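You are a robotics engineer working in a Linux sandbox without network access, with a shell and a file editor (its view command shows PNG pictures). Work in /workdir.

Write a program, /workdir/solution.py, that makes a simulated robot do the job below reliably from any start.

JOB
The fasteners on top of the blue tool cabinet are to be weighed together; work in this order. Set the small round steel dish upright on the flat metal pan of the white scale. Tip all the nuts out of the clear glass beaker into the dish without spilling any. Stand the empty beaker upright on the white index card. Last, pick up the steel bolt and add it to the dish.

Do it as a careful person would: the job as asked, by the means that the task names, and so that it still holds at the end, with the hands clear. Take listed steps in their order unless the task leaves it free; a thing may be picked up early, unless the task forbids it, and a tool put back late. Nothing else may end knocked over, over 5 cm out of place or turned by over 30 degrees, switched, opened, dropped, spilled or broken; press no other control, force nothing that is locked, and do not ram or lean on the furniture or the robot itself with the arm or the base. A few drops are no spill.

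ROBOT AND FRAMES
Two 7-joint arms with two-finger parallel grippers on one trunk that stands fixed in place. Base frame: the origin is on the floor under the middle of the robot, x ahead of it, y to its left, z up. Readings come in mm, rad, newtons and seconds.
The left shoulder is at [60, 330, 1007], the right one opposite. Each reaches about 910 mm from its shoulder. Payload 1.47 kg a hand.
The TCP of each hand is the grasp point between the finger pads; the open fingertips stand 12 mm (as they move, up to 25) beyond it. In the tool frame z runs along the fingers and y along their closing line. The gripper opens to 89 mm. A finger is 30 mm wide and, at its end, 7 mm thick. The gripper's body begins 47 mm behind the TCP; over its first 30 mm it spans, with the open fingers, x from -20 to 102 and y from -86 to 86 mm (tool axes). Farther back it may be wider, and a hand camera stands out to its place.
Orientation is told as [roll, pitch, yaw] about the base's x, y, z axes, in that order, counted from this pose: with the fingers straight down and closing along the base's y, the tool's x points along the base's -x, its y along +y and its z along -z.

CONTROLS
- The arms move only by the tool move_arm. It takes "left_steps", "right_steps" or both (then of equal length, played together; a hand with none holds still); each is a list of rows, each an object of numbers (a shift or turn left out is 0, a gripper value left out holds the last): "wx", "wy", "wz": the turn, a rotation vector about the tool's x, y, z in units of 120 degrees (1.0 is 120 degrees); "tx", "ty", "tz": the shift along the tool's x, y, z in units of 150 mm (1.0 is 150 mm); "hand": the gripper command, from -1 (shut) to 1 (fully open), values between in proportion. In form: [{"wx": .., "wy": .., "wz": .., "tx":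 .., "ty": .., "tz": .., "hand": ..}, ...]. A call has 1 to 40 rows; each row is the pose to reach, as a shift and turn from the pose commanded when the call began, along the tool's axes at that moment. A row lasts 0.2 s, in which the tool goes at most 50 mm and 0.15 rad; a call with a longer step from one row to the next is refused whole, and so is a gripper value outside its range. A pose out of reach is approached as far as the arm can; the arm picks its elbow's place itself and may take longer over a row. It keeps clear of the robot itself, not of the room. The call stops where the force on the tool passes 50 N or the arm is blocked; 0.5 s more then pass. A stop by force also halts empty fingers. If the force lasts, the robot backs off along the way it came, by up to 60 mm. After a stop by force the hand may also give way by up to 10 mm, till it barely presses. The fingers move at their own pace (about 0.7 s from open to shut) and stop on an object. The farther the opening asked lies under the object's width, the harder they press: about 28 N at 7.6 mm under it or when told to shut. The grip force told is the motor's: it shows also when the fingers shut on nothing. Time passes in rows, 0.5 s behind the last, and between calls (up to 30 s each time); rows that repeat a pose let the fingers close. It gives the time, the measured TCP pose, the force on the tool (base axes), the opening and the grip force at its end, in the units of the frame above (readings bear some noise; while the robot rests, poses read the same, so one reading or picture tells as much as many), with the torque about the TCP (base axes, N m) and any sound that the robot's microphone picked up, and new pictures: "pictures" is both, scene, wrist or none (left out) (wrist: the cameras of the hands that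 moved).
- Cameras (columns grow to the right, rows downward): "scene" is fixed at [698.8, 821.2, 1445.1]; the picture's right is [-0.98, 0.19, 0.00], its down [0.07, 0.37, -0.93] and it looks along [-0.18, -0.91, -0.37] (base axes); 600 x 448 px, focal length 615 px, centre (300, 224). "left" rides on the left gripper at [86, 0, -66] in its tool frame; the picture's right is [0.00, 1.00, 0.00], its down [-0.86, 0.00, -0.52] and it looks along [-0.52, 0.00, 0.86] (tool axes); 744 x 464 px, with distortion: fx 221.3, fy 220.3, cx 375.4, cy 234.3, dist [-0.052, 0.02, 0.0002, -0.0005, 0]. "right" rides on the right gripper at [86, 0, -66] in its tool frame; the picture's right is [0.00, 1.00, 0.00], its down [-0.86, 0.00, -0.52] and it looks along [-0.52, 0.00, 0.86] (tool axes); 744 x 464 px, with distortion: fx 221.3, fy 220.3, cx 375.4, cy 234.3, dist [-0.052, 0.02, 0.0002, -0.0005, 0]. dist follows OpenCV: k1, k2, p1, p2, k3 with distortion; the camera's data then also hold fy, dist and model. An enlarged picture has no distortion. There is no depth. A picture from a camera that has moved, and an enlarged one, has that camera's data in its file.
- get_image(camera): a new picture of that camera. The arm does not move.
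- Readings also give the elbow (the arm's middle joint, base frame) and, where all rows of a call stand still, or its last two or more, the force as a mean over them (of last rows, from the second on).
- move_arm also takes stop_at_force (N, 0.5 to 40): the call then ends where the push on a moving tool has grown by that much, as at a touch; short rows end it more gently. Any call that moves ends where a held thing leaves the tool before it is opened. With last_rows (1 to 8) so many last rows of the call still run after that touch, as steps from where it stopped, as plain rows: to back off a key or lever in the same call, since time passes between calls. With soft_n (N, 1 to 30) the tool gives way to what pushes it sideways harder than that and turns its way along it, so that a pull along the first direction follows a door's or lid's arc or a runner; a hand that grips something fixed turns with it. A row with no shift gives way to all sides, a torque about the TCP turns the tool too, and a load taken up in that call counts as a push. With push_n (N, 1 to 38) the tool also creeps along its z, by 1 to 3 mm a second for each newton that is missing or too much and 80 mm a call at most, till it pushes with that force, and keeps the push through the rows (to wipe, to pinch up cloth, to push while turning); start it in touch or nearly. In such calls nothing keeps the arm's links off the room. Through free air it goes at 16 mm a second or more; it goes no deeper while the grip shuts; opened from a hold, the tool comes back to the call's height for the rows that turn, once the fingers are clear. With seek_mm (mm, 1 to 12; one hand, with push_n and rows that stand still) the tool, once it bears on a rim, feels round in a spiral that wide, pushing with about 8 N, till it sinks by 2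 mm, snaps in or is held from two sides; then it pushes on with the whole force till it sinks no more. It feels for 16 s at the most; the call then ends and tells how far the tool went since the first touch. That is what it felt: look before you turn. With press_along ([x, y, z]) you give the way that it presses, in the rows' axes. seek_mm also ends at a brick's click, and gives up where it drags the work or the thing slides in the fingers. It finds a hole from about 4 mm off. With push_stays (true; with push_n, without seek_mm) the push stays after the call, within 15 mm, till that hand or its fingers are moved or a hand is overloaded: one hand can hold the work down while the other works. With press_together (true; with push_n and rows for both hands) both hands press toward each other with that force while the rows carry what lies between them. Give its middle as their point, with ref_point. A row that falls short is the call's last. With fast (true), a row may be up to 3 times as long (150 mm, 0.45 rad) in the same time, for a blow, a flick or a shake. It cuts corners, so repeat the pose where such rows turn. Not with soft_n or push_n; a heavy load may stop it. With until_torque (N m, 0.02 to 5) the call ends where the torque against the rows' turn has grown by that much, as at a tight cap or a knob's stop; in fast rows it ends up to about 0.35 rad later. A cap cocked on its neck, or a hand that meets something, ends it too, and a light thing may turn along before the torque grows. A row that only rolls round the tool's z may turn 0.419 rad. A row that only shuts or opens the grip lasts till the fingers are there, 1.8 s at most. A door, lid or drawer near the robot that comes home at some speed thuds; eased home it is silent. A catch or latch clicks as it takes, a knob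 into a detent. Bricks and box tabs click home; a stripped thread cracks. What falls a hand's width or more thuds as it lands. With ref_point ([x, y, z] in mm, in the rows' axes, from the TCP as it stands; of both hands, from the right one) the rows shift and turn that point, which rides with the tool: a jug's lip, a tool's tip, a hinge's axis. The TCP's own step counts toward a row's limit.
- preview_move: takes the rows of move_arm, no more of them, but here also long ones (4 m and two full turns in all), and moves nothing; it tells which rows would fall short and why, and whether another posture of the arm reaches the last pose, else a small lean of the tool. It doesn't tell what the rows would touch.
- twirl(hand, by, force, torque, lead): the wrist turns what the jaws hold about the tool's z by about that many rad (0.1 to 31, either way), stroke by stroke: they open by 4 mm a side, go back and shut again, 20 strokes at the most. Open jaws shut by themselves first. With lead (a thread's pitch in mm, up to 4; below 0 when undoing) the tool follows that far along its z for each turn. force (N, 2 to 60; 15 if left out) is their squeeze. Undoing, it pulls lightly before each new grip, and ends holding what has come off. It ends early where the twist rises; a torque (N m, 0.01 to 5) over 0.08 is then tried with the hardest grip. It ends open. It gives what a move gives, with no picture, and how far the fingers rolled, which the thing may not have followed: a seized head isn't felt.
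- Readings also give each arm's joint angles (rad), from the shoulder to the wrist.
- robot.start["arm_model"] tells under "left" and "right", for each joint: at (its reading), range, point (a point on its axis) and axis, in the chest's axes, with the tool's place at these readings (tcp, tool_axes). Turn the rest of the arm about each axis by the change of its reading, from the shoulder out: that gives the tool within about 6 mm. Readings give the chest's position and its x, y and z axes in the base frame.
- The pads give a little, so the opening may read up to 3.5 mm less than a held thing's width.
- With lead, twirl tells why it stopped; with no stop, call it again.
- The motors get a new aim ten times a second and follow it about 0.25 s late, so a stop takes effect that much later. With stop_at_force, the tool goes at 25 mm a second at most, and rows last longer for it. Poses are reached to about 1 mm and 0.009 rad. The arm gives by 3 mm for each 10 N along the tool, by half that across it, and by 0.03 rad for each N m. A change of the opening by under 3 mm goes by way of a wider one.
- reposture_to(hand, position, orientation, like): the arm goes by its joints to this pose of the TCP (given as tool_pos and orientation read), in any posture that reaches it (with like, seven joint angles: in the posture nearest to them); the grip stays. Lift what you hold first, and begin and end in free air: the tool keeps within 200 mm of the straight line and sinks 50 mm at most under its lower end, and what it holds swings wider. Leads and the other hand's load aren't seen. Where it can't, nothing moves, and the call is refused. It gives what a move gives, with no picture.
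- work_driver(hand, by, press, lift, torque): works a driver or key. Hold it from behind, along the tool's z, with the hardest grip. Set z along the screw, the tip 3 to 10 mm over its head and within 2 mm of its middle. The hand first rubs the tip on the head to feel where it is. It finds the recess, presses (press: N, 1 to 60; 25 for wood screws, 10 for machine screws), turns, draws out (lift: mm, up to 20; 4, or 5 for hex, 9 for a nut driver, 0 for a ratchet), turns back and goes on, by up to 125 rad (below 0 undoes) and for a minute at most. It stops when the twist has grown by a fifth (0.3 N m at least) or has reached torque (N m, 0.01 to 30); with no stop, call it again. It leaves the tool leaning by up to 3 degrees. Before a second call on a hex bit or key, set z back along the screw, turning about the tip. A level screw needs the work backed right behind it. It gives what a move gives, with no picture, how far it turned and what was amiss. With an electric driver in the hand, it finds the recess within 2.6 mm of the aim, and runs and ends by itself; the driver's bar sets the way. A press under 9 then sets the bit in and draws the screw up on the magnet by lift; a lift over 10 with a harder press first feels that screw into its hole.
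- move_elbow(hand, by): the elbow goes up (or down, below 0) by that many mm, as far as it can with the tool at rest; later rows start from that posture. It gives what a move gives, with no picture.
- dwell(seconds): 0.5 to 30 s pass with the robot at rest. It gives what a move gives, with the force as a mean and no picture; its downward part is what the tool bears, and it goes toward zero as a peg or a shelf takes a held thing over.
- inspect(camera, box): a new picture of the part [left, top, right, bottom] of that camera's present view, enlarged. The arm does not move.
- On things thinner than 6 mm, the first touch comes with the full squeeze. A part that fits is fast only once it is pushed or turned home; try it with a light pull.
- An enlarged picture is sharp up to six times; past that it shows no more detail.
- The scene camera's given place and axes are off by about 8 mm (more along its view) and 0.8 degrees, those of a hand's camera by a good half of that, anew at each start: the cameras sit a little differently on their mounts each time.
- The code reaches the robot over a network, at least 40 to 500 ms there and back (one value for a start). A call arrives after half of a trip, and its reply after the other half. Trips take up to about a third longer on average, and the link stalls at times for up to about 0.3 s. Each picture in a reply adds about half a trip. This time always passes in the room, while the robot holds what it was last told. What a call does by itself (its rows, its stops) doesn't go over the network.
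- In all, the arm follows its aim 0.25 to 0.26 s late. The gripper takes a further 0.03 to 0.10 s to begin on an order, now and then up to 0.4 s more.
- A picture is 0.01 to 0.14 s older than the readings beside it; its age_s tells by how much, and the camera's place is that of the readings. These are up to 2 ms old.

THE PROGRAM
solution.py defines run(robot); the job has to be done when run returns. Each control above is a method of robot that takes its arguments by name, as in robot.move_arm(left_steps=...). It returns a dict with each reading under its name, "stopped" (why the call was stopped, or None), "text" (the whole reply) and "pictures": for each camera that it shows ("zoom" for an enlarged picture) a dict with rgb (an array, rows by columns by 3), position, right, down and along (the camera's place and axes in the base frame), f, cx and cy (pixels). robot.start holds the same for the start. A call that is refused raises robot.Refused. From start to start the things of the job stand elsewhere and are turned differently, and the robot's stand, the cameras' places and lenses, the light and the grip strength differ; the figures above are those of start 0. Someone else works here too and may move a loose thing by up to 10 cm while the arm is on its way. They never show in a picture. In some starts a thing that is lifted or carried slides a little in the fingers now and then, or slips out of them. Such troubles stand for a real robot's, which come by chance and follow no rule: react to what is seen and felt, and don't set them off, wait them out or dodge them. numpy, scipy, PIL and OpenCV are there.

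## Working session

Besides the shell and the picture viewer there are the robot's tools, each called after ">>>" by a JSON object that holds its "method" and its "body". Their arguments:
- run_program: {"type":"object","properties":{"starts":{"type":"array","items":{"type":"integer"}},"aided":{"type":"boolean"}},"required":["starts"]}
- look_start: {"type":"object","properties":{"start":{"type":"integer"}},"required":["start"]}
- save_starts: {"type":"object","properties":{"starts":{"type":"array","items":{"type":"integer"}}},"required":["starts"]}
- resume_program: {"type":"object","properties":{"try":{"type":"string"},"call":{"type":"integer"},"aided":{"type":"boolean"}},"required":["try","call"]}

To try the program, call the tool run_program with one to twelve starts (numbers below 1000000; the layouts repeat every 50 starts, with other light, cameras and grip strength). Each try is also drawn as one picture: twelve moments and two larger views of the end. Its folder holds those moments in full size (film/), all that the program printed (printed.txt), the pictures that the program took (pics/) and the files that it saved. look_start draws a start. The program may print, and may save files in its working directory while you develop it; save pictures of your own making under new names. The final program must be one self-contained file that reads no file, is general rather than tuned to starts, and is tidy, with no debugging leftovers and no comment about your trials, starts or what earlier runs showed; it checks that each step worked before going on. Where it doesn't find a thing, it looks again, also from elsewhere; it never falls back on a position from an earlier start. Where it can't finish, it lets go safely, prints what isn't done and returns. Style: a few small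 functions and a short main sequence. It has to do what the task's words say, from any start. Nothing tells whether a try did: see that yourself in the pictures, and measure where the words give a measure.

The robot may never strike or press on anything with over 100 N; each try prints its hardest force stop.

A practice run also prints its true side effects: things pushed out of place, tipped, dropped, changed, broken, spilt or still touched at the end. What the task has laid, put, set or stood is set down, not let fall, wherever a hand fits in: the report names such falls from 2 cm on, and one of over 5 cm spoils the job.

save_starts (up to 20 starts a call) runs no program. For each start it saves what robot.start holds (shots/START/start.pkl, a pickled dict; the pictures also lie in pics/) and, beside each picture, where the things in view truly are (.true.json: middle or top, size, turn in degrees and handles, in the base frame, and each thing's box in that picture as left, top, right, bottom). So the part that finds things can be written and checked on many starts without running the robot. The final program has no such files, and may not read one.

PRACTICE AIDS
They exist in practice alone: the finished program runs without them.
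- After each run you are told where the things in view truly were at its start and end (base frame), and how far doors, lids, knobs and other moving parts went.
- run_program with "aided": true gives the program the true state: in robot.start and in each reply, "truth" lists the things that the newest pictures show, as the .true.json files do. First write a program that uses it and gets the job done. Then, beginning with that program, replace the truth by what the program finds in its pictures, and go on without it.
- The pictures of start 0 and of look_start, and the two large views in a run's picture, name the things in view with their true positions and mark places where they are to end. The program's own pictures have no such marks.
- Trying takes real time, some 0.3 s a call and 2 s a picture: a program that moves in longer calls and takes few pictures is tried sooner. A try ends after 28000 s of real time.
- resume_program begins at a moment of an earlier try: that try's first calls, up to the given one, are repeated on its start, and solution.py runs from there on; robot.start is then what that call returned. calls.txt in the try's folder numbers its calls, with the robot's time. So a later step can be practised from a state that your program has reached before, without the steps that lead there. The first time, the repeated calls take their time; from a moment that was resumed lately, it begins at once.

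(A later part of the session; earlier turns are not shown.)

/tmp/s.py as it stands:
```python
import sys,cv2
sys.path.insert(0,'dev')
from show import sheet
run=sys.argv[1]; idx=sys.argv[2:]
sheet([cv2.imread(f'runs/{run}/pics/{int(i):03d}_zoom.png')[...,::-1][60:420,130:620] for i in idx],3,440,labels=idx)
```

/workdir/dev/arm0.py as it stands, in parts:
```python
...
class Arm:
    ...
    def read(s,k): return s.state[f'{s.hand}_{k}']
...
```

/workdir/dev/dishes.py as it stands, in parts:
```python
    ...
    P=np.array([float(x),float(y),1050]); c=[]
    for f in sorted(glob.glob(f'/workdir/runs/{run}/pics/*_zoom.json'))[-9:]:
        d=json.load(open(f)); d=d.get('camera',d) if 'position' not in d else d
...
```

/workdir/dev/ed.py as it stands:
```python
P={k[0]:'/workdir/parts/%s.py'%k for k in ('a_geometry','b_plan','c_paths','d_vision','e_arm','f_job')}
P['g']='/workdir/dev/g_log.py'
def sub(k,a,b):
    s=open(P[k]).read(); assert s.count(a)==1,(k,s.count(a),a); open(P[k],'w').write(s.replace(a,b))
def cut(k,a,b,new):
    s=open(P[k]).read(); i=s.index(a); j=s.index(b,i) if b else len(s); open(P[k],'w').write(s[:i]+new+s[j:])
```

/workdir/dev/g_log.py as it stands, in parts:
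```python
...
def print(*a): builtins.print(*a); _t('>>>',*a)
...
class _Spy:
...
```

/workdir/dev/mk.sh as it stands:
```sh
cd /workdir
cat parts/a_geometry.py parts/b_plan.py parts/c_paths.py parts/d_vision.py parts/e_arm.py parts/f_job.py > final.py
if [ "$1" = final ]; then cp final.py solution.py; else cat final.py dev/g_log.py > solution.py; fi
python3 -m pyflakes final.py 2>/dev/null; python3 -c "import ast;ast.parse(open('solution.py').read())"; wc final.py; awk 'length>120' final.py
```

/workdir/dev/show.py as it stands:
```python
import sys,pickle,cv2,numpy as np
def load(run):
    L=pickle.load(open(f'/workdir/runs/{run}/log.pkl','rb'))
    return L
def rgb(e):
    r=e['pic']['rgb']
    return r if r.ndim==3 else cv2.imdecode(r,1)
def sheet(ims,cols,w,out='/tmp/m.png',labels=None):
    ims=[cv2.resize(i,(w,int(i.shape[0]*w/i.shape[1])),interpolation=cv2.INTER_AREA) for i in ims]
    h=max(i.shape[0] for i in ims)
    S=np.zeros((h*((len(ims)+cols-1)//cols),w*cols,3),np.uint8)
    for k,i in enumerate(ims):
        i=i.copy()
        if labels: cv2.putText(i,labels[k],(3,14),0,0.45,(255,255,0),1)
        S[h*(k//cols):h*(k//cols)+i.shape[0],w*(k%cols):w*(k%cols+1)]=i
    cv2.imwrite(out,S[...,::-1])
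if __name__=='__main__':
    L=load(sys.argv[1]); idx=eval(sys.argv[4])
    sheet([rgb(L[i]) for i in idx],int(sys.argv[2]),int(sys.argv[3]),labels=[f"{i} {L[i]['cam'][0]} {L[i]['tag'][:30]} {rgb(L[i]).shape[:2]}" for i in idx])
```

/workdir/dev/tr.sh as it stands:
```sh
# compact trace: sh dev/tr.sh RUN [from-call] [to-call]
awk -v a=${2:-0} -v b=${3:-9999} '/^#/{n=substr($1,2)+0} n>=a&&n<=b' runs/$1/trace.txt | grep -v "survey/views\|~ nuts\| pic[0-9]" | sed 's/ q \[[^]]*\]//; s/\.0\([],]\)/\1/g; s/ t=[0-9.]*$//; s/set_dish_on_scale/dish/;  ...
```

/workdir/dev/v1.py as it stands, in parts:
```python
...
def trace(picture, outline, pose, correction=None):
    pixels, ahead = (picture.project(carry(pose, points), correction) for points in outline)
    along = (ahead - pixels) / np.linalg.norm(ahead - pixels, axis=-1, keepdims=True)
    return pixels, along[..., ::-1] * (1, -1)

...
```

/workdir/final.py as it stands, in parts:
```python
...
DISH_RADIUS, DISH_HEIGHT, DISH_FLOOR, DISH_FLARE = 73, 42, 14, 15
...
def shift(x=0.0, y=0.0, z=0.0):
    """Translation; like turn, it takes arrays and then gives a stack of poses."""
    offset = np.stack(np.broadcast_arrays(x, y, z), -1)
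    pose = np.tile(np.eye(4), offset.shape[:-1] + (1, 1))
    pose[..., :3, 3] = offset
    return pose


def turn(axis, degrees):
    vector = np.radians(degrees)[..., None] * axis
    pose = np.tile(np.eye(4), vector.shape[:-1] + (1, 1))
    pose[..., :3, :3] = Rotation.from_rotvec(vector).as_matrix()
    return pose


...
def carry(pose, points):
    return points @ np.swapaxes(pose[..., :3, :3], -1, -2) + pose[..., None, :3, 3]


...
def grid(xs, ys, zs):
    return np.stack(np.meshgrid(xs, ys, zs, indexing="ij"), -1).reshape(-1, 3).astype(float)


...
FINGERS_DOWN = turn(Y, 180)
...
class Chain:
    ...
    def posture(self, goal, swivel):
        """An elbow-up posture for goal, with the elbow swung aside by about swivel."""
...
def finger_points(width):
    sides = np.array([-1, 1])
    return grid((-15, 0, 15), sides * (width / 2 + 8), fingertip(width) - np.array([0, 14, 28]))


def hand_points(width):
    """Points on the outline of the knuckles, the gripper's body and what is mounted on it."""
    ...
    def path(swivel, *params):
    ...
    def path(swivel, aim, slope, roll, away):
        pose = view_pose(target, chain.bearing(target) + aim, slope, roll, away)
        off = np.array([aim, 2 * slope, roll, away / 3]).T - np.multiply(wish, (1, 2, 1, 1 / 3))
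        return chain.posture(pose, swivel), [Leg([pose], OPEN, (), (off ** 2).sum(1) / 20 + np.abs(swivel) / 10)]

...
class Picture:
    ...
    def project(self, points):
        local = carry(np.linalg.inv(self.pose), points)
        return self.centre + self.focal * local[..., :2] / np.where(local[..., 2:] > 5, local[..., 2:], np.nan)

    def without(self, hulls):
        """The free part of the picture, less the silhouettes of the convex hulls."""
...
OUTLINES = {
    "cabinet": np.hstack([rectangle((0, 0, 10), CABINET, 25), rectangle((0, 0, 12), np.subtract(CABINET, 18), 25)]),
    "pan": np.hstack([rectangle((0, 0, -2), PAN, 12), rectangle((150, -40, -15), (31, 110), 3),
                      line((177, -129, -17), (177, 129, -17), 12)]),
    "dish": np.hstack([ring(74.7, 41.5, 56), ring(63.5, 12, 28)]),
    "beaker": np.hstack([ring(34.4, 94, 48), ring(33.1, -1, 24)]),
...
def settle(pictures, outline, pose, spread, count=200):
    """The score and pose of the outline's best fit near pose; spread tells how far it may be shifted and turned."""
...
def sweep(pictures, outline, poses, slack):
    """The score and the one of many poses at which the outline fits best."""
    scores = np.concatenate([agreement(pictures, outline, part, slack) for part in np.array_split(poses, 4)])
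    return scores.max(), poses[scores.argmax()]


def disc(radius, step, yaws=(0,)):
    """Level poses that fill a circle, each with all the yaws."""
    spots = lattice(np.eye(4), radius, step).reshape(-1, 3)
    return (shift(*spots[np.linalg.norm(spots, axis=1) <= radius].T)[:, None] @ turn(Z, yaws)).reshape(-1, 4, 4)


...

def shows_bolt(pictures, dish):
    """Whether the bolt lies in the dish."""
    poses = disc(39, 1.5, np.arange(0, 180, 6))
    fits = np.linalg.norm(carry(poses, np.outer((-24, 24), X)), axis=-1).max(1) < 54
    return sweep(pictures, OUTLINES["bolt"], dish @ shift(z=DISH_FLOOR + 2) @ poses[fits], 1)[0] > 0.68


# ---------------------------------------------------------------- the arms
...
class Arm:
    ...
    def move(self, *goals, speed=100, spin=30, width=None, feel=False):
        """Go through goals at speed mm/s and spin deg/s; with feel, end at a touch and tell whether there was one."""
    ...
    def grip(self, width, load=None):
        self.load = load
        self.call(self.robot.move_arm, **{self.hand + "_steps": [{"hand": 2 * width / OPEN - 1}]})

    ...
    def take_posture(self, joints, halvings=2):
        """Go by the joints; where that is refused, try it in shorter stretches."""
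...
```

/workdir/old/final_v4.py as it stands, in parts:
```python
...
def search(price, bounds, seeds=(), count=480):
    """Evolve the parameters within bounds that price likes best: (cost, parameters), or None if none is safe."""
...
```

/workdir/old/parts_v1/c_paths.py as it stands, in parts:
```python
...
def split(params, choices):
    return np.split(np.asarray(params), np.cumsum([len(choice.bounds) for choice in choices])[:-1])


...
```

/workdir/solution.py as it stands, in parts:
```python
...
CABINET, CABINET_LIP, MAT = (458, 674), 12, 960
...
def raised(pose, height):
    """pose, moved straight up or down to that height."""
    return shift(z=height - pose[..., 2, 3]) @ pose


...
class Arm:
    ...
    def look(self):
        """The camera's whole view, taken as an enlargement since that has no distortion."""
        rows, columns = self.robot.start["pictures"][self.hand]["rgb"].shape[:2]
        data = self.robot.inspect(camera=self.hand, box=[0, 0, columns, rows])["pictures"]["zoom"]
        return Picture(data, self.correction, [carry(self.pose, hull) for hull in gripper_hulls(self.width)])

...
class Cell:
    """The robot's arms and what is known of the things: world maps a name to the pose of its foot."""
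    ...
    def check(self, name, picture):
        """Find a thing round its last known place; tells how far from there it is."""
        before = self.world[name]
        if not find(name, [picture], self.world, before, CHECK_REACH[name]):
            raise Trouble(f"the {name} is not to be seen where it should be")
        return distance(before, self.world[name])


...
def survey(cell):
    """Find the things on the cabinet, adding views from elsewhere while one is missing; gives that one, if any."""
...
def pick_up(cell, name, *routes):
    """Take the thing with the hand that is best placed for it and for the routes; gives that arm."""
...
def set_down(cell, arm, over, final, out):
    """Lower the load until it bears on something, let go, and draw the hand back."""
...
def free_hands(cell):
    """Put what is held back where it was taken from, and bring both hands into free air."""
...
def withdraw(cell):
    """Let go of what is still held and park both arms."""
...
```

```bash
cd /workdir && cat > dev/v_indish4.py <<'E'
import sys,pickle,time
sys.path.insert(0,'/workdir/dev'); from v_indish3 import *
D=pickle.load(open(f'/tmp/indish{sys.argv[1]}.pkl','rb'))
def scores(ps,dish):
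    poses = disc(39, 1.5, np.arange(0, 180, 6))
    fits = np.linalg.norm(carry(poses, np.outer((-24, 24), X)), axis=-1).max(1) < 54
    a,pose=sweep(ps, OUTLINES["bolt"], dish @ shift(z=DISH_FLOOR + 2) @ poses[fits], 1)
    b,p2=settle(ps,OUTLINES['bolt'],pose,(3,2,3,0,8,3),100)
    return a,b,p2
for r,d in D.items():
    S=[pic(f,d['corr'][k>3],(28,89)) for k,f in enumerate(d['F'][1:])]; one=[pic(d['F'][0],d['c1'],(28,))]
    a,b,p=scores(S,d['dish']); a1,b1,p1=scores(one,d['dish1'])
    for x in S: x.free=x.without([carry(p,grid((-26,26),(-7,7),(2,16)))])
    one[0].free=one[0].without([carry(p1,grid((-26,26),(-7,7),(2,16)))])
    n=scores(S,d['dish']); n1=scores(one,d['dish1'])
    print(r[4:],'survey %.2f %.2f (masked %.2f %.2f)  single %.2f %.2f (masked %.2f %.2f)'%(a,b,*n[:2],a1,b1,*n1[:2]),'z %.0f pitch %.0f'%(p[2,3]-d['dish'][2,3],np.degrees(np.arcsin(p[2,0]))),flush=True)
E
export OMP_NUM_THREADS=1; (timeout 560 python3 dev/v_indish4.py 0 > /tmp/i0.txt 2>&1 &); timeout 560 python3 dev/v_indish4.py 1 > /tmp/i1.txt; sleep 10; sort /tmp/i0.txt /tmp/i1.txt
```

```text
start350 survey 0.92 0.95 (masked 0.45 0.54)  single 0.95 0.98 (masked 0.56 0.65) z 13 pitch -1
start351 survey 0.89 0.95 (masked 0.46 0.59)  single 0.91 0.97 (masked 0.50 0.58) z 17 pitch -6
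start352 survey 0.92 0.95 (masked 0.38 0.45)  single 0.92 0.96 (masked 0.61 0.68) z 12 pitch -2
start353 survey 0.86 0.92 (masked 0.47 0.63)  single 0.91 0.96 (masked 0.80 0.81) z 14 pitch 6
start354 survey 0.94 0.97 (masked 0.44 0.45)  single 0.93 0.97 (masked 0.46 0.57) z 15 pitch -1
start355 survey 0.78 0.91 (masked 0.49 0.62)  single 0.77 0.80 (masked 0.81 0.83) z 14 pitch -14
start356 survey 0.91 0.95 (masked 0.49 0.58)  single 0.56 0.61 (masked 0.63 0.65) z 15 pitch 5
start357 survey 0.89 0.94 (masked 0.39 0.46)  single 0.87 0.97 (masked 0.59 0.67) z 15 pitch 1
start358 survey 0.93 0.95 (masked 0.52 0.68)  single 0.94 0.96 (masked 0.63 0.70) z 14 pitch -4
start359 survey 0.88 0.92 (masked 0.50 0.57)  single 0.84 0.88 (masked 0.47 0.60) z 18 pitch -5
start360 survey 0.89 0.94 (masked 0.51 0.68)  single 0.89 0.94 (masked 0.68 0.70) z 15 pitch -9
start361 survey 0.88 0.91 (masked 0.42 0.53)  single 0.87 0.89 (masked 0.71 0.80) z 14 pitch -4
start362 survey 0.71 0.89 (masked 0.45 0.52)  single 0.86 0.94 (masked 0.60 0.79) z 16 pitch -19
start363 survey 0.91 0.95 (masked 0.40 0.59)  single 0.92 0.94 (masked 0.55 0.62) z 15 pitch 4
start364 survey 0.58 0.65 (masked 0.48 0.63)  single 0.70 0.77 (masked 0.61 0.76) z 15 pitch -17
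start365 survey 0.91 0.95 (masked 0.51 0.61)  single 0.92 0.96 (masked 0.63 0.67) z 16 pitch 4
start366 survey 0.83 0.92 (masked 0.47 0.59)  single 0.74 0.91 (masked 0.58 0.78) z 15 pitch -12
start367 survey 0.92 0.95 (masked 0.45 0.53)  single 0.94 0.97 (masked 0.67 0.84) z 17 pitch -3
start368 survey 0.92 0.96 (masked 0.39 0.62)  single 0.95 0.99 (masked 0.48 0.61) z 13 pitch -2
start369 survey 0.74 0.86 (masked 0.48 0.51)  single 0.73 0.78 (masked 0.62 0.64) z 19 pitch -12
start370 survey 0.84 0.92 (masked 0.45 0.55)  single 0.90 0.95 (masked 0.60 0.69) z 14 pitch -12
start371 survey 0.78 0.89 (masked 0.51 0.59)  single 0.90 0.95 (masked 0.63 0.67) z 15 pitch -13
start372 survey 0.93 0.96 (masked 0.43 0.49)  single 0.93 0.98 (masked 0.48 0.55) z 14 pitch -2
start373 survey 0.66 0.84 (masked 0.51 0.58)  single 0.88 0.96 (masked 0.68 0.73) z 16 pitch -19
```

```bash
cd /workdir && python3 - <<'E'
s=open('dev/v_indish4.py').read()
s=s.replace("    b,p2=settle(ps,OUTLINES['bolt'],pose,(3,2,3,0,8,3),100)","    b,p2=max([(a,pose)]+[sweep(ps, OUTLINES['bolt'], dish @ shift(z=DISH_FLOOR + 3) @ poses[fits]@turn(Y,t), 1) for t in (-17,17)],key=first)")
open('dev/v_indish5.py','w').write(s)
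E
export OMP_NUM_THREADS=1; (timeout 570 python3 dev/v_indish5.py 0 > /tmp/i0.txt 2>&1 &); time timeout 570 python3 dev/v_indish5.py 1 > /tmp/i1.txt; sleep 5; sort /tmp/i0.txt /tmp/i1.txt | cut -c6-
```

```text
350 survey 0.92 0.92 (masked 0.47 0.49)  single 0.95 0.96 (masked 0.56 0.61) z 16 pitch 0
351 survey 0.89 0.89 (masked 0.46 0.51)  single 0.91 0.93 (masked 0.55 0.55) z 17 pitch -17
352 survey 0.92 0.92 (masked 0.40 0.41)  single 0.92 0.93 (masked 0.61 0.62) z 16 pitch 0
353 survey 0.86 0.87 (masked 0.47 0.50)  single 0.91 0.95 (masked 0.80 0.82) z 17 pitch 17
354 survey 0.94 0.94 (masked 0.45 0.45)  single 0.93 0.93 (masked 0.45 0.46) z 16 pitch 0
355 survey 0.78 0.86 (masked 0.49 0.55)  single 0.77 0.82 (masked 0.81 0.83) z 17 pitch -17
356 survey 0.91 0.92 (masked 0.48 0.49)  single 0.56 0.58 (masked 0.63 0.63) z 17 pitch 17
357 survey 0.89 0.89 (masked 0.40 0.41)  single 0.87 0.93 (masked 0.55 0.61) z 16 pitch 0
358 survey 0.93 0.93 (masked 0.56 0.59)  single 0.94 0.95 (masked 0.59 0.63) z 16 pitch 0
359 survey 0.88 0.90 (masked 0.50 0.51)  single 0.84 0.84 (masked 0.50 0.51) z 17 pitch -17
360 survey 0.89 0.92 (masked 0.56 0.57)  single 0.89 0.89 (masked 0.68 0.68) z 17 pitch -17
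361 survey 0.88 0.88 (masked 0.44 0.49)  single 0.87 0.87 (masked 0.70 0.74) z 16 pitch 0
362 survey 0.71 0.86 (masked 0.45 0.49)  single 0.86 0.87 (masked 0.56 0.62) z 17 pitch -17
363 survey 0.91 0.92 (masked 0.41 0.43)  single 0.92 0.94 (masked 0.55 0.55) z 17 pitch 17
364 survey 0.58 0.69 (masked 0.56 0.56)  single 0.70 0.76 (masked 0.62 0.75) z 17 pitch -17
365 survey 0.91 0.93 (masked 0.50 0.51)  single 0.92 0.93 (masked 0.65 0.65) z 17 pitch 17
366 survey 0.83 0.88 (masked 0.48 0.51)  single 0.74 0.84 (masked 0.60 0.64) z 17 pitch -17
367 survey 0.92 0.92 (masked 0.45 0.48)  single 0.94 0.94 (masked 0.67 0.72) z 17 pitch -17
368 survey 0.92 0.92 (masked 0.41 0.42)  single 0.95 0.97 (masked 0.48 0.49) z 16 pitch 0
369 survey 0.74 0.81 (masked 0.47 0.48)  single 0.73 0.75 (masked 0.73 0.73) z 17 pitch -17
370 survey 0.84 0.89 (masked 0.48 0.50)  single 0.90 0.92 (masked 0.60 0.62) z 17 pitch -17
371 survey 0.78 0.85 (masked 0.52 0.57)  single 0.90 0.92 (masked 0.63 0.63) z 17 pitch -17
372 survey 0.93 0.93 (masked 0.44 0.44)  single 0.93 0.97 (masked 0.49 0.54) z 16 pitch 0
373 survey 0.66 0.82 (masked 0.52 0.55)  single 0.88 0.90 (masked 0.69 0.71) z 17 pitch -17
real	1m17.174s
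user	1m10.257s
sys	0m6.471s
```

```bash
cd /workdir && python3 - <<'E'
exec(open('dev/ed.py').read())
cut('d','def shows_bolt(',None,'''def shows_bolt(pictures, dish):
    """Whether the bolt lies in the dish, level or with one end on a nut."""
    poses = disc(39, 1.5, np.arange(0, 180, 6))
    fits = np.linalg.norm(carry(poses, np.outer((-24, 24), X)), axis=-1).max(1) < 54
    level = dish @ shift(z=DISH_FLOOR + 2) @ poses[fits]
    return any(sweep(pictures, OUTLINES["bolt"], level @ turn(Y, tilt), 1)[0] > 0.65 for tilt in (0, -17, 17))
''')
E
for s in 368 369; do echo; awk '{printf "%s:%s:%s ", $1, $2, substr($4,1,1)}' runs/037_start$s/calls.txt | tr ' ' '\n' | tail -n 82 | head -42 | tr '\n' ' '; done
```

```text
132:248.1:i 133:250.4:m 134:250.7:i 135:255.9:m 136:256.2:i 137:259.5:m 138:264.8:m 139:267.8:m 140:269.0:m 141:271.0:m 142:271.3:i 143:274.4:m 144:283.1:r 145:285.1:m 146:285.4:i 147:287.8:m 148:288.1:i 149:290.5:m 150:290.8:i 151:292.8:m 152:295.1:m 153:296.1:m 154:297.3:m 155:299.9:m 156:302.3:m 157:304.5:r 158:304.8:i 159:307.1:r 160:307.4:i 161:309.8:r 162:310.1:i 163:311.8:r 164:312.2:i 165:315.6:r 166:319.0:r 167:319.3:i 168:322.4:r 169:322.7:i 170:325.1:r 171:325.4:i 172:327.9:r 173:328.2:i 
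94:178.8:i 95:181.0:m 96:181.2:i 97:186.3:m 98:186.5:i 99:189.7:m 100:194.6:m 101:197.7:m 102:199.0:m 103:201.0:m 104:201.2:i 105:203.2:m 106:213.3:r 107:215.1:m 108:215.4:i 109:217.9:m 110:218.2:i 111:220.3:m 112:220.5:i 113:222.6:m 114:224.7:m 115:225.6:m 116:226.8:m 117:228.0:m 118:230.5:m 119:233.6:r 120:233.8:i 121:235.9:r 122:236.2:i 123:238.4:r 124:238.6:i 125:240.2:r 126:240.5:i 127:243.2:r 128:245.8:r 129:246.1:i 130:248.2:r 131:248.4:i 132:251.5:r 133:251.7:i 134:253.3:r 135:253.5:i 
```

```bash
cd /workdir && cat > dev/zooms.py <<'E'
"""python3 dev/zooms.py RUN first count [x y z]: hand pictures by their number among the run's pictures, with the tool's pose"""
import sys,glob,json
sys.path.insert(0,'/workdir/dev'); from v_indish3 import *; from show import sheet
run=sys.argv[1]; C=[int(l.split()[0]) for l in open(f'/workdir/runs/{run}/calls.txt') if 'inspect' in l]
F=sorted(glob.glob(f'/workdir/runs/{run}/pics/*_zoom.json')); ims=[]; lab=[]
for c in eval(sys.argv[2]):
    p=pic(F[C.index(c)],np.eye(4),()); t=p.told@np.linalg.inv(CAM)
    print(c,'tcp',t[:3,3].round(0),'z',t[:3,2].round(2),'y',t[:3,1].round(2))
    im=p.rgb
    if sys.argv[3:]:
        P=np.array([[float(v) for v in sys.argv[3:6]]]); u=p.project(P)[0]; r=int(p.focal*70/np.linalg.norm(P[0]-p.told[:3,3]))
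        im=cv2.resize(cv2.getRectSubPix(im,(2*r,2*r),tuple(map(float,u))),(300,300),interpolation=cv2.INTER_CUBIC); cv2.drawMarker(im,(150,150),(255,0,0),0,8)
    ims.append(im); lab.append(str(c))
sheet(ims,4,300,labels=lab)
E
python3 dev/zooms.py 037_start369 "[108,110,112,124]" 586 -16 969; awk '{printf "%s:%s:%s ", $1, $2, substr($4,1,1)}' runs/037_start369/calls.txt | tr ' ' '\n' | tail -n 40 | head -22 | tr '\n' ' '
```

```text
108 tcp [ 561.  -24. 1078.] z [ 0.26  0.1  -0.96] y [-0.54  0.84 -0.05]
110 tcp [ 573.  -18. 1044.] z [ 0.25  0.11 -0.96] y [-0.55  0.83 -0.05]
112 tcp [ 582.  -15. 1017.] z [ 0.25  0.11 -0.96] y [-0.56  0.83 -0.05]
124 tcp [ 392.   25. 1282.] z [ 0.5  -0.01 -0.87] y [-0.63 -0.7  -0.35]
136:264.9:r 137:267.8:r 138:269.7:m 139:269.9:i 140:272.3:m 141:272.5:i 142:274.6:m 143:274.8:i 144:276.6:m 145:278.8:m 146:279.8:m 147:281.3:m 148:284.0:m 149:287.0:m 150:287.2:i 151:288.3:m 152:290.9:m 153:293.9:m 154:295.1:m 155:296.8:m 156:297.0:i 157:299.0:m 
```

View /tmp/m.png

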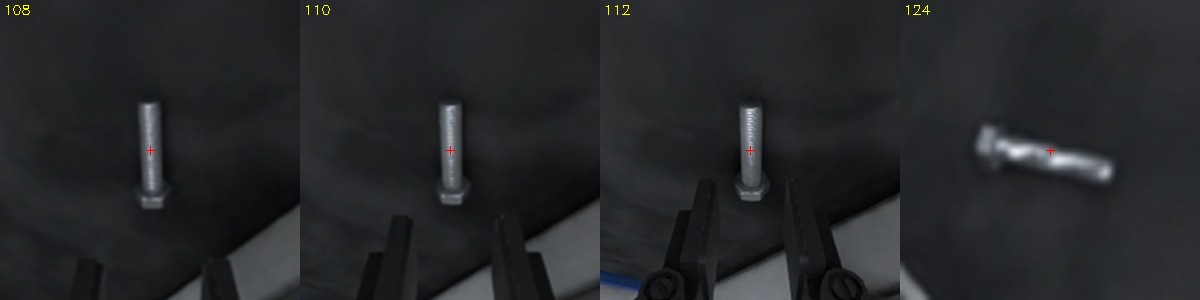

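```bash
cd /workdir && grep -n -A16 "^def approach" old/final_v4.py | tail -9; python3 - <<'E'
import glob,re,numpy as np,pickle
for f in sorted(glob.glob('/workdir/runs/03[34]*/trace.txt')):
    T=[l for l in open(f) if l.startswith('#') and ' pic' not in l[:10]]
    for i,l in enumerate(T):
        if 'pick_up/grip' in l and 'feel_for' in T[i-1] and ' w 27' in T[i-1] or 'pick_up/grip' in l and 'feel_for' in T[i-1] and ' w 28' in T[i-1]:
            g=lambda l:(eval(re.search(r' [lr] (\[.*?\])',l)[1])[2],eval(re.search(r'F (\[.*?\])',l)[1])[2],re.search(r' w (\S+)',l)[1])
            print(f.split('/')[-2],'before',g(T[i-3])[0],'touch',g(T[i-2])[:2],'TOUCH' in T[i-2],'back',g(T[i-1])[:2],'grip',g(l),'lift',g(T[i+1])[2])
E
```

```text
1023-            raise Trouble(f"the fingers met something on their way to the {name}")
1024-    if name == "bolt":
1025-        return feel_for_bolt(arm, cell.world[name], aside)
1026-    arm.move(cell.world[name] @ arm.hold, speed=15, feel=True)
1027-    if cell.check(name, arm.look()) > 12:
1028-        raise Trouble(f"the {name} is not between the open fingers")
1029-
1030-
1031-def feel_for_bolt(arm, bolt, aside):
033_start2 before 996.2 touch (987.7, 0.4) True back (988.4, -0.3) grip (988.6, 0.5, '9.8') lift 9.8
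033_start28 before 994.6 touch (988.2, 0.4) True back (989.0, -0.7) grip (989.3, 0.0, '9.8') lift 9.8
033_start33 before 994.5 touch (988.2, 0.4) True back (988.3, 0.9) grip (989.7, 2.3, '9.6') lift 9.6
033_start33 before 998.7 touch (991.8, 0.6) True back (992.2, -0.7) grip (992.9, 0.1, '19.2') lift 19.2
034_start21 before 996.5 touch (989.1, -0.6) True back (989.1, -0.1) grip (989.4, 0.1, '9.8') lift 9.8
034_start21 before 998.9 touch (995.2, 0.2) True back (995.5, -0.5) grip (995.8, 0.4, '9.3') lift 9.3
034_start21 before 999.8 touch (996.9, -1.2) True back (998.1, 0.5) grip (998.0, 0.2, '0.0') lift 0.0
034_start21 before 999.2 touch (994.1, -0.5) True back (995.4, -1.1) grip (997.6, 2.4, '0.4') lift 0.4
034_start21 before 999.3 touch (995.5, -1.0) True back (996.9, 0.2) grip (998.2, 2.0, '0.0') lift 0.0
034_start28 before 995.2 touch (986.6, 1.1) True back (986.5, -0.1) grip (986.5, 0.3, '9.6') lift 9.6
034_start28 before 999.5 touch (992.3, 0.7) True back (992.4, -0.3) grip (992.8, 0.8, '10.0') lift 9.8
034_start28 before 997.0 touch (988.9, 0.2) True back (988.8, 0.0) grip (989.0, 0.1, '19.5') lift 19.5
034_start33 before 996.1 touch (989.3, 0.4) True back (989.3, -0.4) grip (989.5, 2.4, '9.8') lift 9.8
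034_start33 before 998.1 touch (988.9, 0.6) True back (989.8, -0.4) grip (989.9, 1.1, '9.8') lift 9.8
034_start33 before 995.9 touch (989.0, 1.2) True back (988.8, 0.5) grip (989.0, 0.0, '9.8') lift 9.8
034_start48 before 998.1 touch (989.5, 1.2) True back (989.5, 0.2) grip (989.6, -0.2, '9.7') lift 9.7
```

```bash
cd /workdir && cat > dev/h_soak.py <<'E'

# ---- development only: the bolt is picked up and put back over and over
def run(robot):
    robot=_Spy(robot); cell=Cell(robot); survey(cell); w=cell.world; out=[]
    w['dish0']=w['dish']
    _feel=feel_for_bolt
    for k in range(14):
        try:
            if k: cell.tried=cell.tried[-2:]
            arm=pick_up(cell,'bolt'); out.append('%.1f'%arm.width)
            final=raised(arm.trail[0],MAT)@arm.hold; yaw=w['bolt']
            set_down(cell,arm,shift(z=40)@final,final,shift(z=60)@final); w['bolt']=yaw
            cell.check('bolt',arm.look())
        except Trouble as t:
            out.append('MISS '+str(t)[:40])
            try: free_hands(cell)
            except Trouble: free_hands(cell)
            survey(cell)
    builtins.print(out); withdraw(cell)
E
sh dev/mk.sh; cat dev/h_soak.py >> solution.py
```

```text
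 1218  7016 56652 final.py
```

>>> {"method": "run_program", "body": {"starts": [369,356], "aided": true}}

```text
start 369: the program ran to its end; ended at 605 s after 336 calls; force stops 0; side effects: none; picture: runs/038_start369/film.png
truly, at the start (base frame, mm): steel parts dish middle [756.0, -146.0, 981.0], turned 91.0 degrees; bench scale pan top [633.0, 190.0, 1030.0], turned -90.0 degrees; lab beaker middle [553.0, -112.0, 1007.0], turned 90.0 degrees; card top [441.0, -157.0, 962.0], turned 85.0 degrees; bolt middle [586.0, -16.0, 969.0], turned -146.0 degrees; nut dish top [756.0, -146.0, 974.0], turned 91.0 degrees; index card middle [441.0, -157.0, 961.0], turned -91.0 degrees
truly, at the end (base frame, mm): steel parts dish middle [756.0, -146.0, 981.0], turned 91.0 degrees; bench scale pan top [633.0, 190.0, 1030.0], turned -90.0 degrees; lab beaker middle [553.0, -112.0, 1007.0], turned 90.0 degrees; nut middle [553.0, -125.0, 968.0], turned 90.0 degrees; nut middle [534.0, -110.0, 968.0], turned 90.0 degrees; card top [441.0, -157.0, 962.0], turned 85.0 degrees; bolt middle [442.0, 19.0, 968.0], turned -90.0 degrees; nut dish top [756.0, -146.0, 974.0], turned 91.0 degrees; insulating tape middle [248.0, -540.0, 869.0], turned -90.0 degrees; tester power switch middle [476.0, -555.0, 910.0], turned to -30.0 degrees (shut -30.0, open 30.0); tester mode dial middle [477.0, -647.0, 910.0], turned to -66.0 degrees (shut -66.0, open 66.0); cell tester plug middle [536.0, -445.0, 916.0], turned -90.0 degrees; marker pen middle [218.0, -750.0, 869.0], turned -82.0 degrees; tester start button middle [481.0, -725.0, 910.0], slid to -0.0 (shut 0.0, open 4.0)
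truly, parts that move: tester power switch turns from -30 (shut) to 30 (open) degrees: -30 at the start, -30 to -30 on the way, -30 at the end; tester mode dial turns from -66 (shut) to 66 (open) degrees: -66 at the start, -66 to -66 on the way, -66 at the end; tester start button slides from 0 (shut) to 4 (open) mm: -0 at the start, -0 to -0 on the way, -0 at the end; scale power key slides from 0 (shut) to 2 (open) mm: -0 at the start, -0 to -0 on the way, -0 at the end; scale tare key slides from 0 (shut) to 2 (open) mm: -0 at the start, -0 to -0 on the way, -0 at the end; top tool cabinet drawer slides from 0 (shut) to 375 (open) mm: 0 at the start, 0 to 0 on the way, 0 at the end; first aid cabinet door turns from 0 (shut) to 105 (open) degrees: 0 at the start, 0 to 0 on the way, 0 at the end; second tool cabinet drawer slides from 0 (shut) to 375 (open) mm: 0 at the start, 0 to 0 on the way, 0 at the end
['10.2', '10.0', '10.1', '10.2', '17.5', '10.1', '10.0', 'MISS the bolt is not to be seen where it shou', 'MISS the bolt is not between the fingers', 'MISS the bolt is not between the fingers', '9.5', '9.4', '9.6', 'MISS the bolt is not between the fingers']

start 356: the program ran to its end; ended at 557 s after 334 calls; force stops 0; side effects: none; picture: runs/038_start356/film.png
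truly, at the start (base frame, mm): steel parts dish middle [788.0, -154.0, 981.0], turned -144.0 degrees; bench scale pan top [676.0, 190.0, 1030.0], turned -90.0 degrees; lab beaker middle [596.0, -112.0, 1007.0], turned 90.0 degrees; card top [502.0, -136.0, 962.0], turned 84.0 degrees; bolt middle [586.0, -31.0, 969.0], turned 9.0 degrees; nut dish top [788.0, -154.0, 974.0], turned -144.0 degrees; index card middle [502.0, -136.0, 961.0], turned -92.0 degrees
truly, at the end (base frame, mm): steel parts dish middle [788.0, -154.0, 981.0], turned -144.0 degrees; bench scale pan top [676.0, 190.0, 1030.0], turned -90.0 degrees; lab beaker middle [598.0, -114.0, 1007.0], turned 89.0 degrees; nut middle [598.0, -127.0, 968.0], turned 89.0 degrees; nut middle [579.0, -112.0, 968.0], turned 89.0 degrees; card top [502.0, -136.0, 962.0], turned 84.0 degrees; bolt middle [590.0, -13.0, 966.0], turned 1.0 degrees; nut dish top [788.0, -154.0, 974.0], turned -144.0 degrees; insulating tape middle [298.0, -540.0, 869.0], turned -90.0 degrees; tester power switch middle [526.0, -555.0, 910.0], turned to -30.0 degrees (shut -30.0, open 30.0); marker pen middle [268.0, -750.0, 869.0], turned -82.0 degrees; tester mode dial middle [526.0, -647.0, 910.0], turned to -66.0 degrees (shut -66.0, open 66.0); cell tester plug middle [586.0, -445.0, 916.0], turned -90.0 degrees
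truly, parts that move: tester power switch turns from -30 (shut) to 30 (open) degrees: -30 at the start, -30 to -30 on the way, -30 at the end; tester mode dial turns from -66 (shut) to 66 (open) degrees: -66 at the start, -66 to -66 on the way, -66 at the end; scale power key slides from 0 (shut) to 2 (open) mm: -0 at the start, -0 to -0 on the way, -0 at the end; scale tare key slides from 0 (shut) to 2 (open) mm: -0 at the start, -0 to -0 on the way, -0 at the end; top tool cabinet drawer slides from 0 (shut) to 375 (open) mm: 0 at the start, 0 to 0 on the way, 0 at the end; first aid cabinet door turns from 0 (shut) to 105 (open) degrees: 0 at the start, 0 to 0 on the way, 0 at the end; second tool cabinet drawer slides from 0 (shut) to 375 (open) mm: 0 at the start, 0 to 0 on the way, 0 at the end; third tool cabinet drawer slides from 0 (shut) to 375 (open) mm: 0 at the start, 0 to 0 on the way, 0 at the end
['57.7', '9.7', '9.7', '57.6', '9.7', '58.6', '57.4', '9.6', 'MISS the bolt is not between the fingers', '57.4', '10.1', 'MISS the bolt is not between the fingers', '9.5', 'MISS the bolt is not between the fingers']
```

```bash
cd /workdir && cp old/final_v5.py solution.py; cat > dev/grips.py <<'E'
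import glob,re,sys
for f in sorted(glob.glob(f'/workdir/runs/{sys.argv[1]}*/trace.txt')):
    A=open(f).read().split('\n'); T=[(l,k) for k,l in enumerate(A) if l.startswith('#') and ' pic' not in l[:10].replace(' pick','')]
    g=lambda l:(eval(re.search(r' [lr] (\[.*?\])',l)[1])[2],eval(re.search(r'F (\[.*?\])',l)[1])[2],float(re.search(r' w (\S+)',l)[1]))
    for i,(l,k) in enumerate(T):
        if 'pick_up/grip' in l and 'feel_for' in T[i-1][0] and g(T[i-1][0])[2]<30:
            seq=[]
            for m,_ in T[i+1:i+6]:
                seq.append('%s %.0f w%.1f'%(m.split()[2].split('/')[-1][:5],g(m)[0],g(m)[2]))
                if g(m)[2]<2 or g(m)[2]>25: break
            print(f.split('/')[-2][-3:],l.split()[0],'bef',g(T[i-3][0])[0],'touch',g(T[i-2][0])[0],'back',g(T[i-1][0])[0],'grip',g(l),'OK' if seq[-1].endswith(('w27.7','w27.5','w27.6','w27.8','w27.9','w28.0','w28.1','w27.4','w28.2','w28.3')) else seq)
E
python3 dev/grips.py 038
```

```text
356 #51 bef 995.6 touch 989.0 back 989.1 grip (989.7, 1.3, 9.7) OK
356 #71 bef 1000.1 touch 992.2 back 992.9 grip (993.1, -0.6, 9.7) OK
356 #110 bef 995.6 touch 989.3 back 990.2 grip (990.9, 2.1, 9.7) OK
356 #171 bef 995.2 touch 989.0 back 989.0 grip (989.9, 2.7, 9.6) OK
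356 #191 bef 998.4 touch 991.3 back 992.2 grip (992.6, 0.2, 9.4) ['pick_ 1107 w0.2']
356 #245 bef 996.9 touch 989.0 back 989.0 grip (989.6, 2.1, 10.1) OK
356 #296 bef 996.0 touch 988.2 back 990.8 grip (990.7, 0.0, 9.8) OK
356 #315 bef 997.0 touch 993.6 back 995.4 grip (998.9, 4.9, 0.2) ['rise 1176 w0.2']
369 #31 bef 997.4 touch 988.0 back 989.1 grip (989.3, -0.3, 10.2) OK
369 #51 bef 997.8 touch 987.9 back 988.7 grip (989.0, -0.2, 10.0) OK
369 #71 bef 997.4 touch 988.1 back 989.3 grip (989.1, 0.6, 10.1) OK
369 #91 bef 997.4 touch 987.8 back 989.2 grip (989.1, -0.2, 10.2) OK
369 #110 bef 997.7 touch 988.6 back 989.5 grip (991.2, 2.8, 17.9) OK
369 #130 bef 997.0 touch 987.8 back 988.7 grip (988.9, -0.4, 10.1) OK
369 #149 bef 997.5 touch 987.7 back 988.4 grip (988.6, -0.2, 10.0) OK
369 #195 bef 995.9 touch 986.1 back 986.7 grip (986.9, 0.0, 9.7) ['pick_ 1063 w0.0']
369 #225 bef 994.9 touch 986.3 back 987.1 grip (987.3, -0.5, 9.6) ['pick_ 1064 w0.0']
369 #257 bef 995.1 touch 985.8 back 986.7 grip (986.8, -0.1, 9.5) ['pick_ 1117 w9.5', 'set_d 1027 w9.5', 'set_d 1013 w9.5', 'set_d 989 w9.5', 'grip 988 w28.4']
369 #276 bef 995.3 touch 985.8 back 986.9 grip (987.1, -0.3, 9.4) ['pick_ 1116 w9.4', 'set_d 1027 w9.4', 'set_d 1012 w9.4', 'set_d 987 w9.4', 'grip 987 w28.6']
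369 #296 bef 996.5 touch 987.7 back 988.7 grip (988.3, -0.2, 10.0) OK
369 #315 bef 994.9 touch 985.4 back 986.5 grip (986.6, 0.5, 9.6) ['pick_ 1061 w0.0']
```

```bash
cd /workdir && sh dev/tr.sh 038_start356 303 316 | grep -v "plan bolt.*None"; grep -n "^#31[01] pic\|^#309 pic" runs/038_start356/trace.txt; python3 - <<'E'
import sys; sys.path.insert(0,'/workdir/dev')
from show import *
np.set_printoptions(precision=2,suppress=True)
L=load('038_start356'); idx=[i for i,e in enumerate(L) if 305<=e['call']<=314]
for i in idx: print(L[i]['call'],L[i]['tool'][:3].T.ravel(),L[i]['truth']['bolt'])
sheet([rgb(L[i])[120:400,230:520] for i in idx],3,400)
E
```

```text
  find bolt n=1 0.77 [592, -12, 960] yaw 2 err 3 
#304 508.3 pick_up/rise l [498.5, 50.7, 1181.5] F [-0.5, -0.4, 1] w 27.6  
  plan bolt 28 y=330 cost 30 z [0.2, -0.06, -0.98] [] skew -0 edge 0
  plan bolt 78 y=330 cost 78 z [0, -0.28, -0.96] [] skew 1 edge 0
  plan bolt 28 y=-330 cost 31 z [0.21, -0.06, -0.98] [] skew -0 edge 0
  plan bolt 78 y=-330 cost 96 z [-0, 0.07, -1] [] skew 1 edge 16
#305 515.5 pick_up/bring/take_posture l [495, 44.4, 1179.7] F [-0.1, -0.5, -0.3] w 27.6  
#306 517.8 pick_up/approach l [569.7, -7.4, 1079.3] F [0.1, -0.2, -1.2] w 27.6  
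  find bolt n=1 0.70 [588, -12, 960] yaw 1 err 3 
#308 520.2 pick_up/approach l [575.6, -5.8, 1044.3] F [-0.9, -1.2, -0.2] w 27.6  
  find bolt n=1 0.64 [588, -12, 960] yaw 4 err 3 
#310 522.1 pick_up/approach l [581.3, -9, 1016.9] F [0.3, 0.3, -0.2] w 27.6  
  find bolt n=1 0.56 [590, -11, 960] yaw 5 err 3 
#312 523.7 pick_up/approach l [586.2, -9.4, 997] F [0.6, 0.2, 0] w 27.6  
#313 525.0 pick_up/approach/feel_for_bolt l [587.1, -9.4, 993.6] F [0.4, -0.2, -0.2] w 27.1 TOUCH 
#314 525.8 pick_up/approach/feel_for_bolt l [587.2, -8.8, 995.4] F [0.3, -0.2, -0.2] w 27.6  
#315 527.1 pick_up/grip l [587.4, -9, 998.9] F [-0.3, 0.8, 4.9] w 0.2  
#316 530.2 free_hands/rise l [496.3, 47, 1175.6] F [0, 0, 0.1] w 0.2  
505:#309 pic77 pick_up/approach left f=212
508:#311 pic78 pick_up/approach left f=212Traceback (most recent call last):
  File "<stdin>", line 4, in <module>
  File "/workdir/dev/show.py", line 3, in load
    L=pickle.load(open(f'/workdir/runs/{run}/log.pkl','rb'))
                  ~~~~^^^^^^^^^^^^^^^^^^^^^^^^^^^^^^^^^^^^^
FileNotFoundError: [Errno 2] No such file or directory: '/workdir/runs/038_start356/log.pkl'
```

View /tmp/m.png

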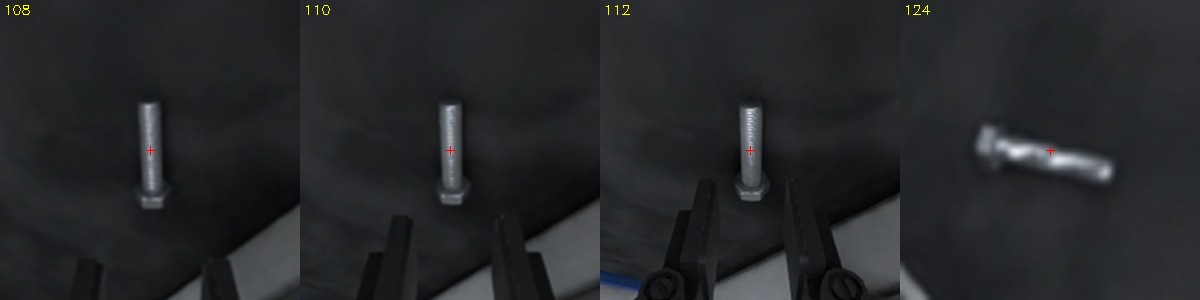

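```bash
cd /workdir && cat > dev/h_hand.py <<'E'

# ---- development only: pictures of the gripper
def run(robot):
    import pickle
    cell=Cell(robot); out=[]; arm=cell.arms[0]
    goal=shift(580,380,1200)@turn(Z,80)@turn(Y,-20)@FINGERS_DOWN
    arm.take_posture(arm.chain.posture(goal[None],np.array([0.])))
    for pose,widths in ((goal,(89,58,28,0)),(goal@turn(Z,90),(28,))):
        arm.move(pose)
        for w in widths:
            arm.grip(w)
            out.append((arm.pose,arm.width,robot.inspect(camera='scene',box=[150,60,450,360])['pictures']['zoom']))
    pickle.dump(out,open('hand.pkl','wb'))
E
cat final.py dev/h_hand.py > solution.py
```

```text
(no output)
```

>>> {"method": "run_program", "body": {"starts": [0], "aided": true}}

```text
start 0: the program ran to its end; ended at 14 s after 13 calls; force stops 0; side effects: none; picture: runs/039_start0/film.png
truly, at the start (base frame, mm): steel parts dish middle [716.0, -197.0, 981.0], turned -59.0 degrees; bench scale pan top [647.0, 190.0, 1030.0], turned -90.0 degrees; lab beaker middle [567.0, -112.0, 1007.0], turned 90.0 degrees; card top [526.0, -225.0, 962.0], turned -1.0 degrees; bolt middle [488.0, -80.0, 969.0], turned -113.0 degrees; nut dish top [716.0, -197.0, 974.0], turned -59.0 degrees; index card middle [526.0, -225.0, 961.0], turned -177.0 degrees
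truly, at the end (base frame, mm): steel parts dish middle [716.0, -197.0, 981.0], turned -59.0 degrees; bench scale pan top [647.0, 190.0, 1030.0], turned -90.0 degrees; lab beaker middle [567.0, -112.0, 1007.0], turned 90.0 degrees; card top [526.0, -225.0, 962.0], turned -1.0 degrees; bolt middle [488.0, -80.0, 969.0], turned -113.0 degrees; nut dish top [716.0, -197.0, 974.0], turned -59.0 degrees; bench scale middle [679.0, 190.0, 995.0], turned 90.0 degrees; scale tare key middle [795.0, 290.0, 1015.0], slid to -0.0 (shut 0.0, open 2.0); scale power key middle [795.0, 255.0, 1015.0], slid to -0.0 (shut 0.0, open 2.0); index card middle [526.0, -225.0, 961.0], turned -177.0 degrees
truly, parts that move: scale tare key slides from 0 (shut) to 2 (open) mm: -0 at the start, -0 to -0 on the way, -0 at the end; scale power key slides from 0 (shut) to 2 (open) mm: -0 at the start, -0 to -0 on the way, -0 at the end
```

```bash
cd /workdir && cp old/final_v5.py solution.py; cat > dev/handview.py <<'E'
import pickle,sys,cv2,numpy as np,glob
exec(open('/workdir/final.py').read())
out=pickle.load(open(sorted(glob.glob('/workdir/runs/*/hand.pkl'))[-1],'rb')); ims=[]
for pose,w,p in out:
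    im=np.clip(255*(p['rgb']/255.)**0.6,0,255).astype(np.uint8).copy(); R=np.array([p['right'],p['down'],p['along']])
    off=np.array([float(v) for v in sys.argv[1:3]]) if sys.argv[1:] else 0
    for pts,c in ((hand_points(w),(255,0,0)),(finger_points(w),(0,255,0))):
        l=(carry(pose,pts)-p['position'])@R.T
        for u in np.array([p['cx'],p['cy']])+p['f']*l[:,:2]/l[:,2:]+off: cv2.circle(im,tuple(u.astype(int).tolist()),3,c,-1)
    print(w,im.shape,'px/mm %.2f'%(p['f']/l[0,2])); ims.append(cv2.resize(im,(480,480),interpolation=cv2.INTER_AREA))
ims.append(ims[0]*0); cv2.imwrite('/tmp/m.png',np.vstack([np.hstack(ims[:3]),np.hstack(ims[3:])])[...,::-1])
E
python3 dev/handview.py
```

```text
88.8 (448, 600, 3) px/mm 1.85
58.1 (448, 600, 3) px/mm 1.85
28.0 (448, 600, 3) px/mm 1.85
0.0 (448, 600, 3) px/mm 1.85
28.1 (448, 600, 3) px/mm 1.71
```

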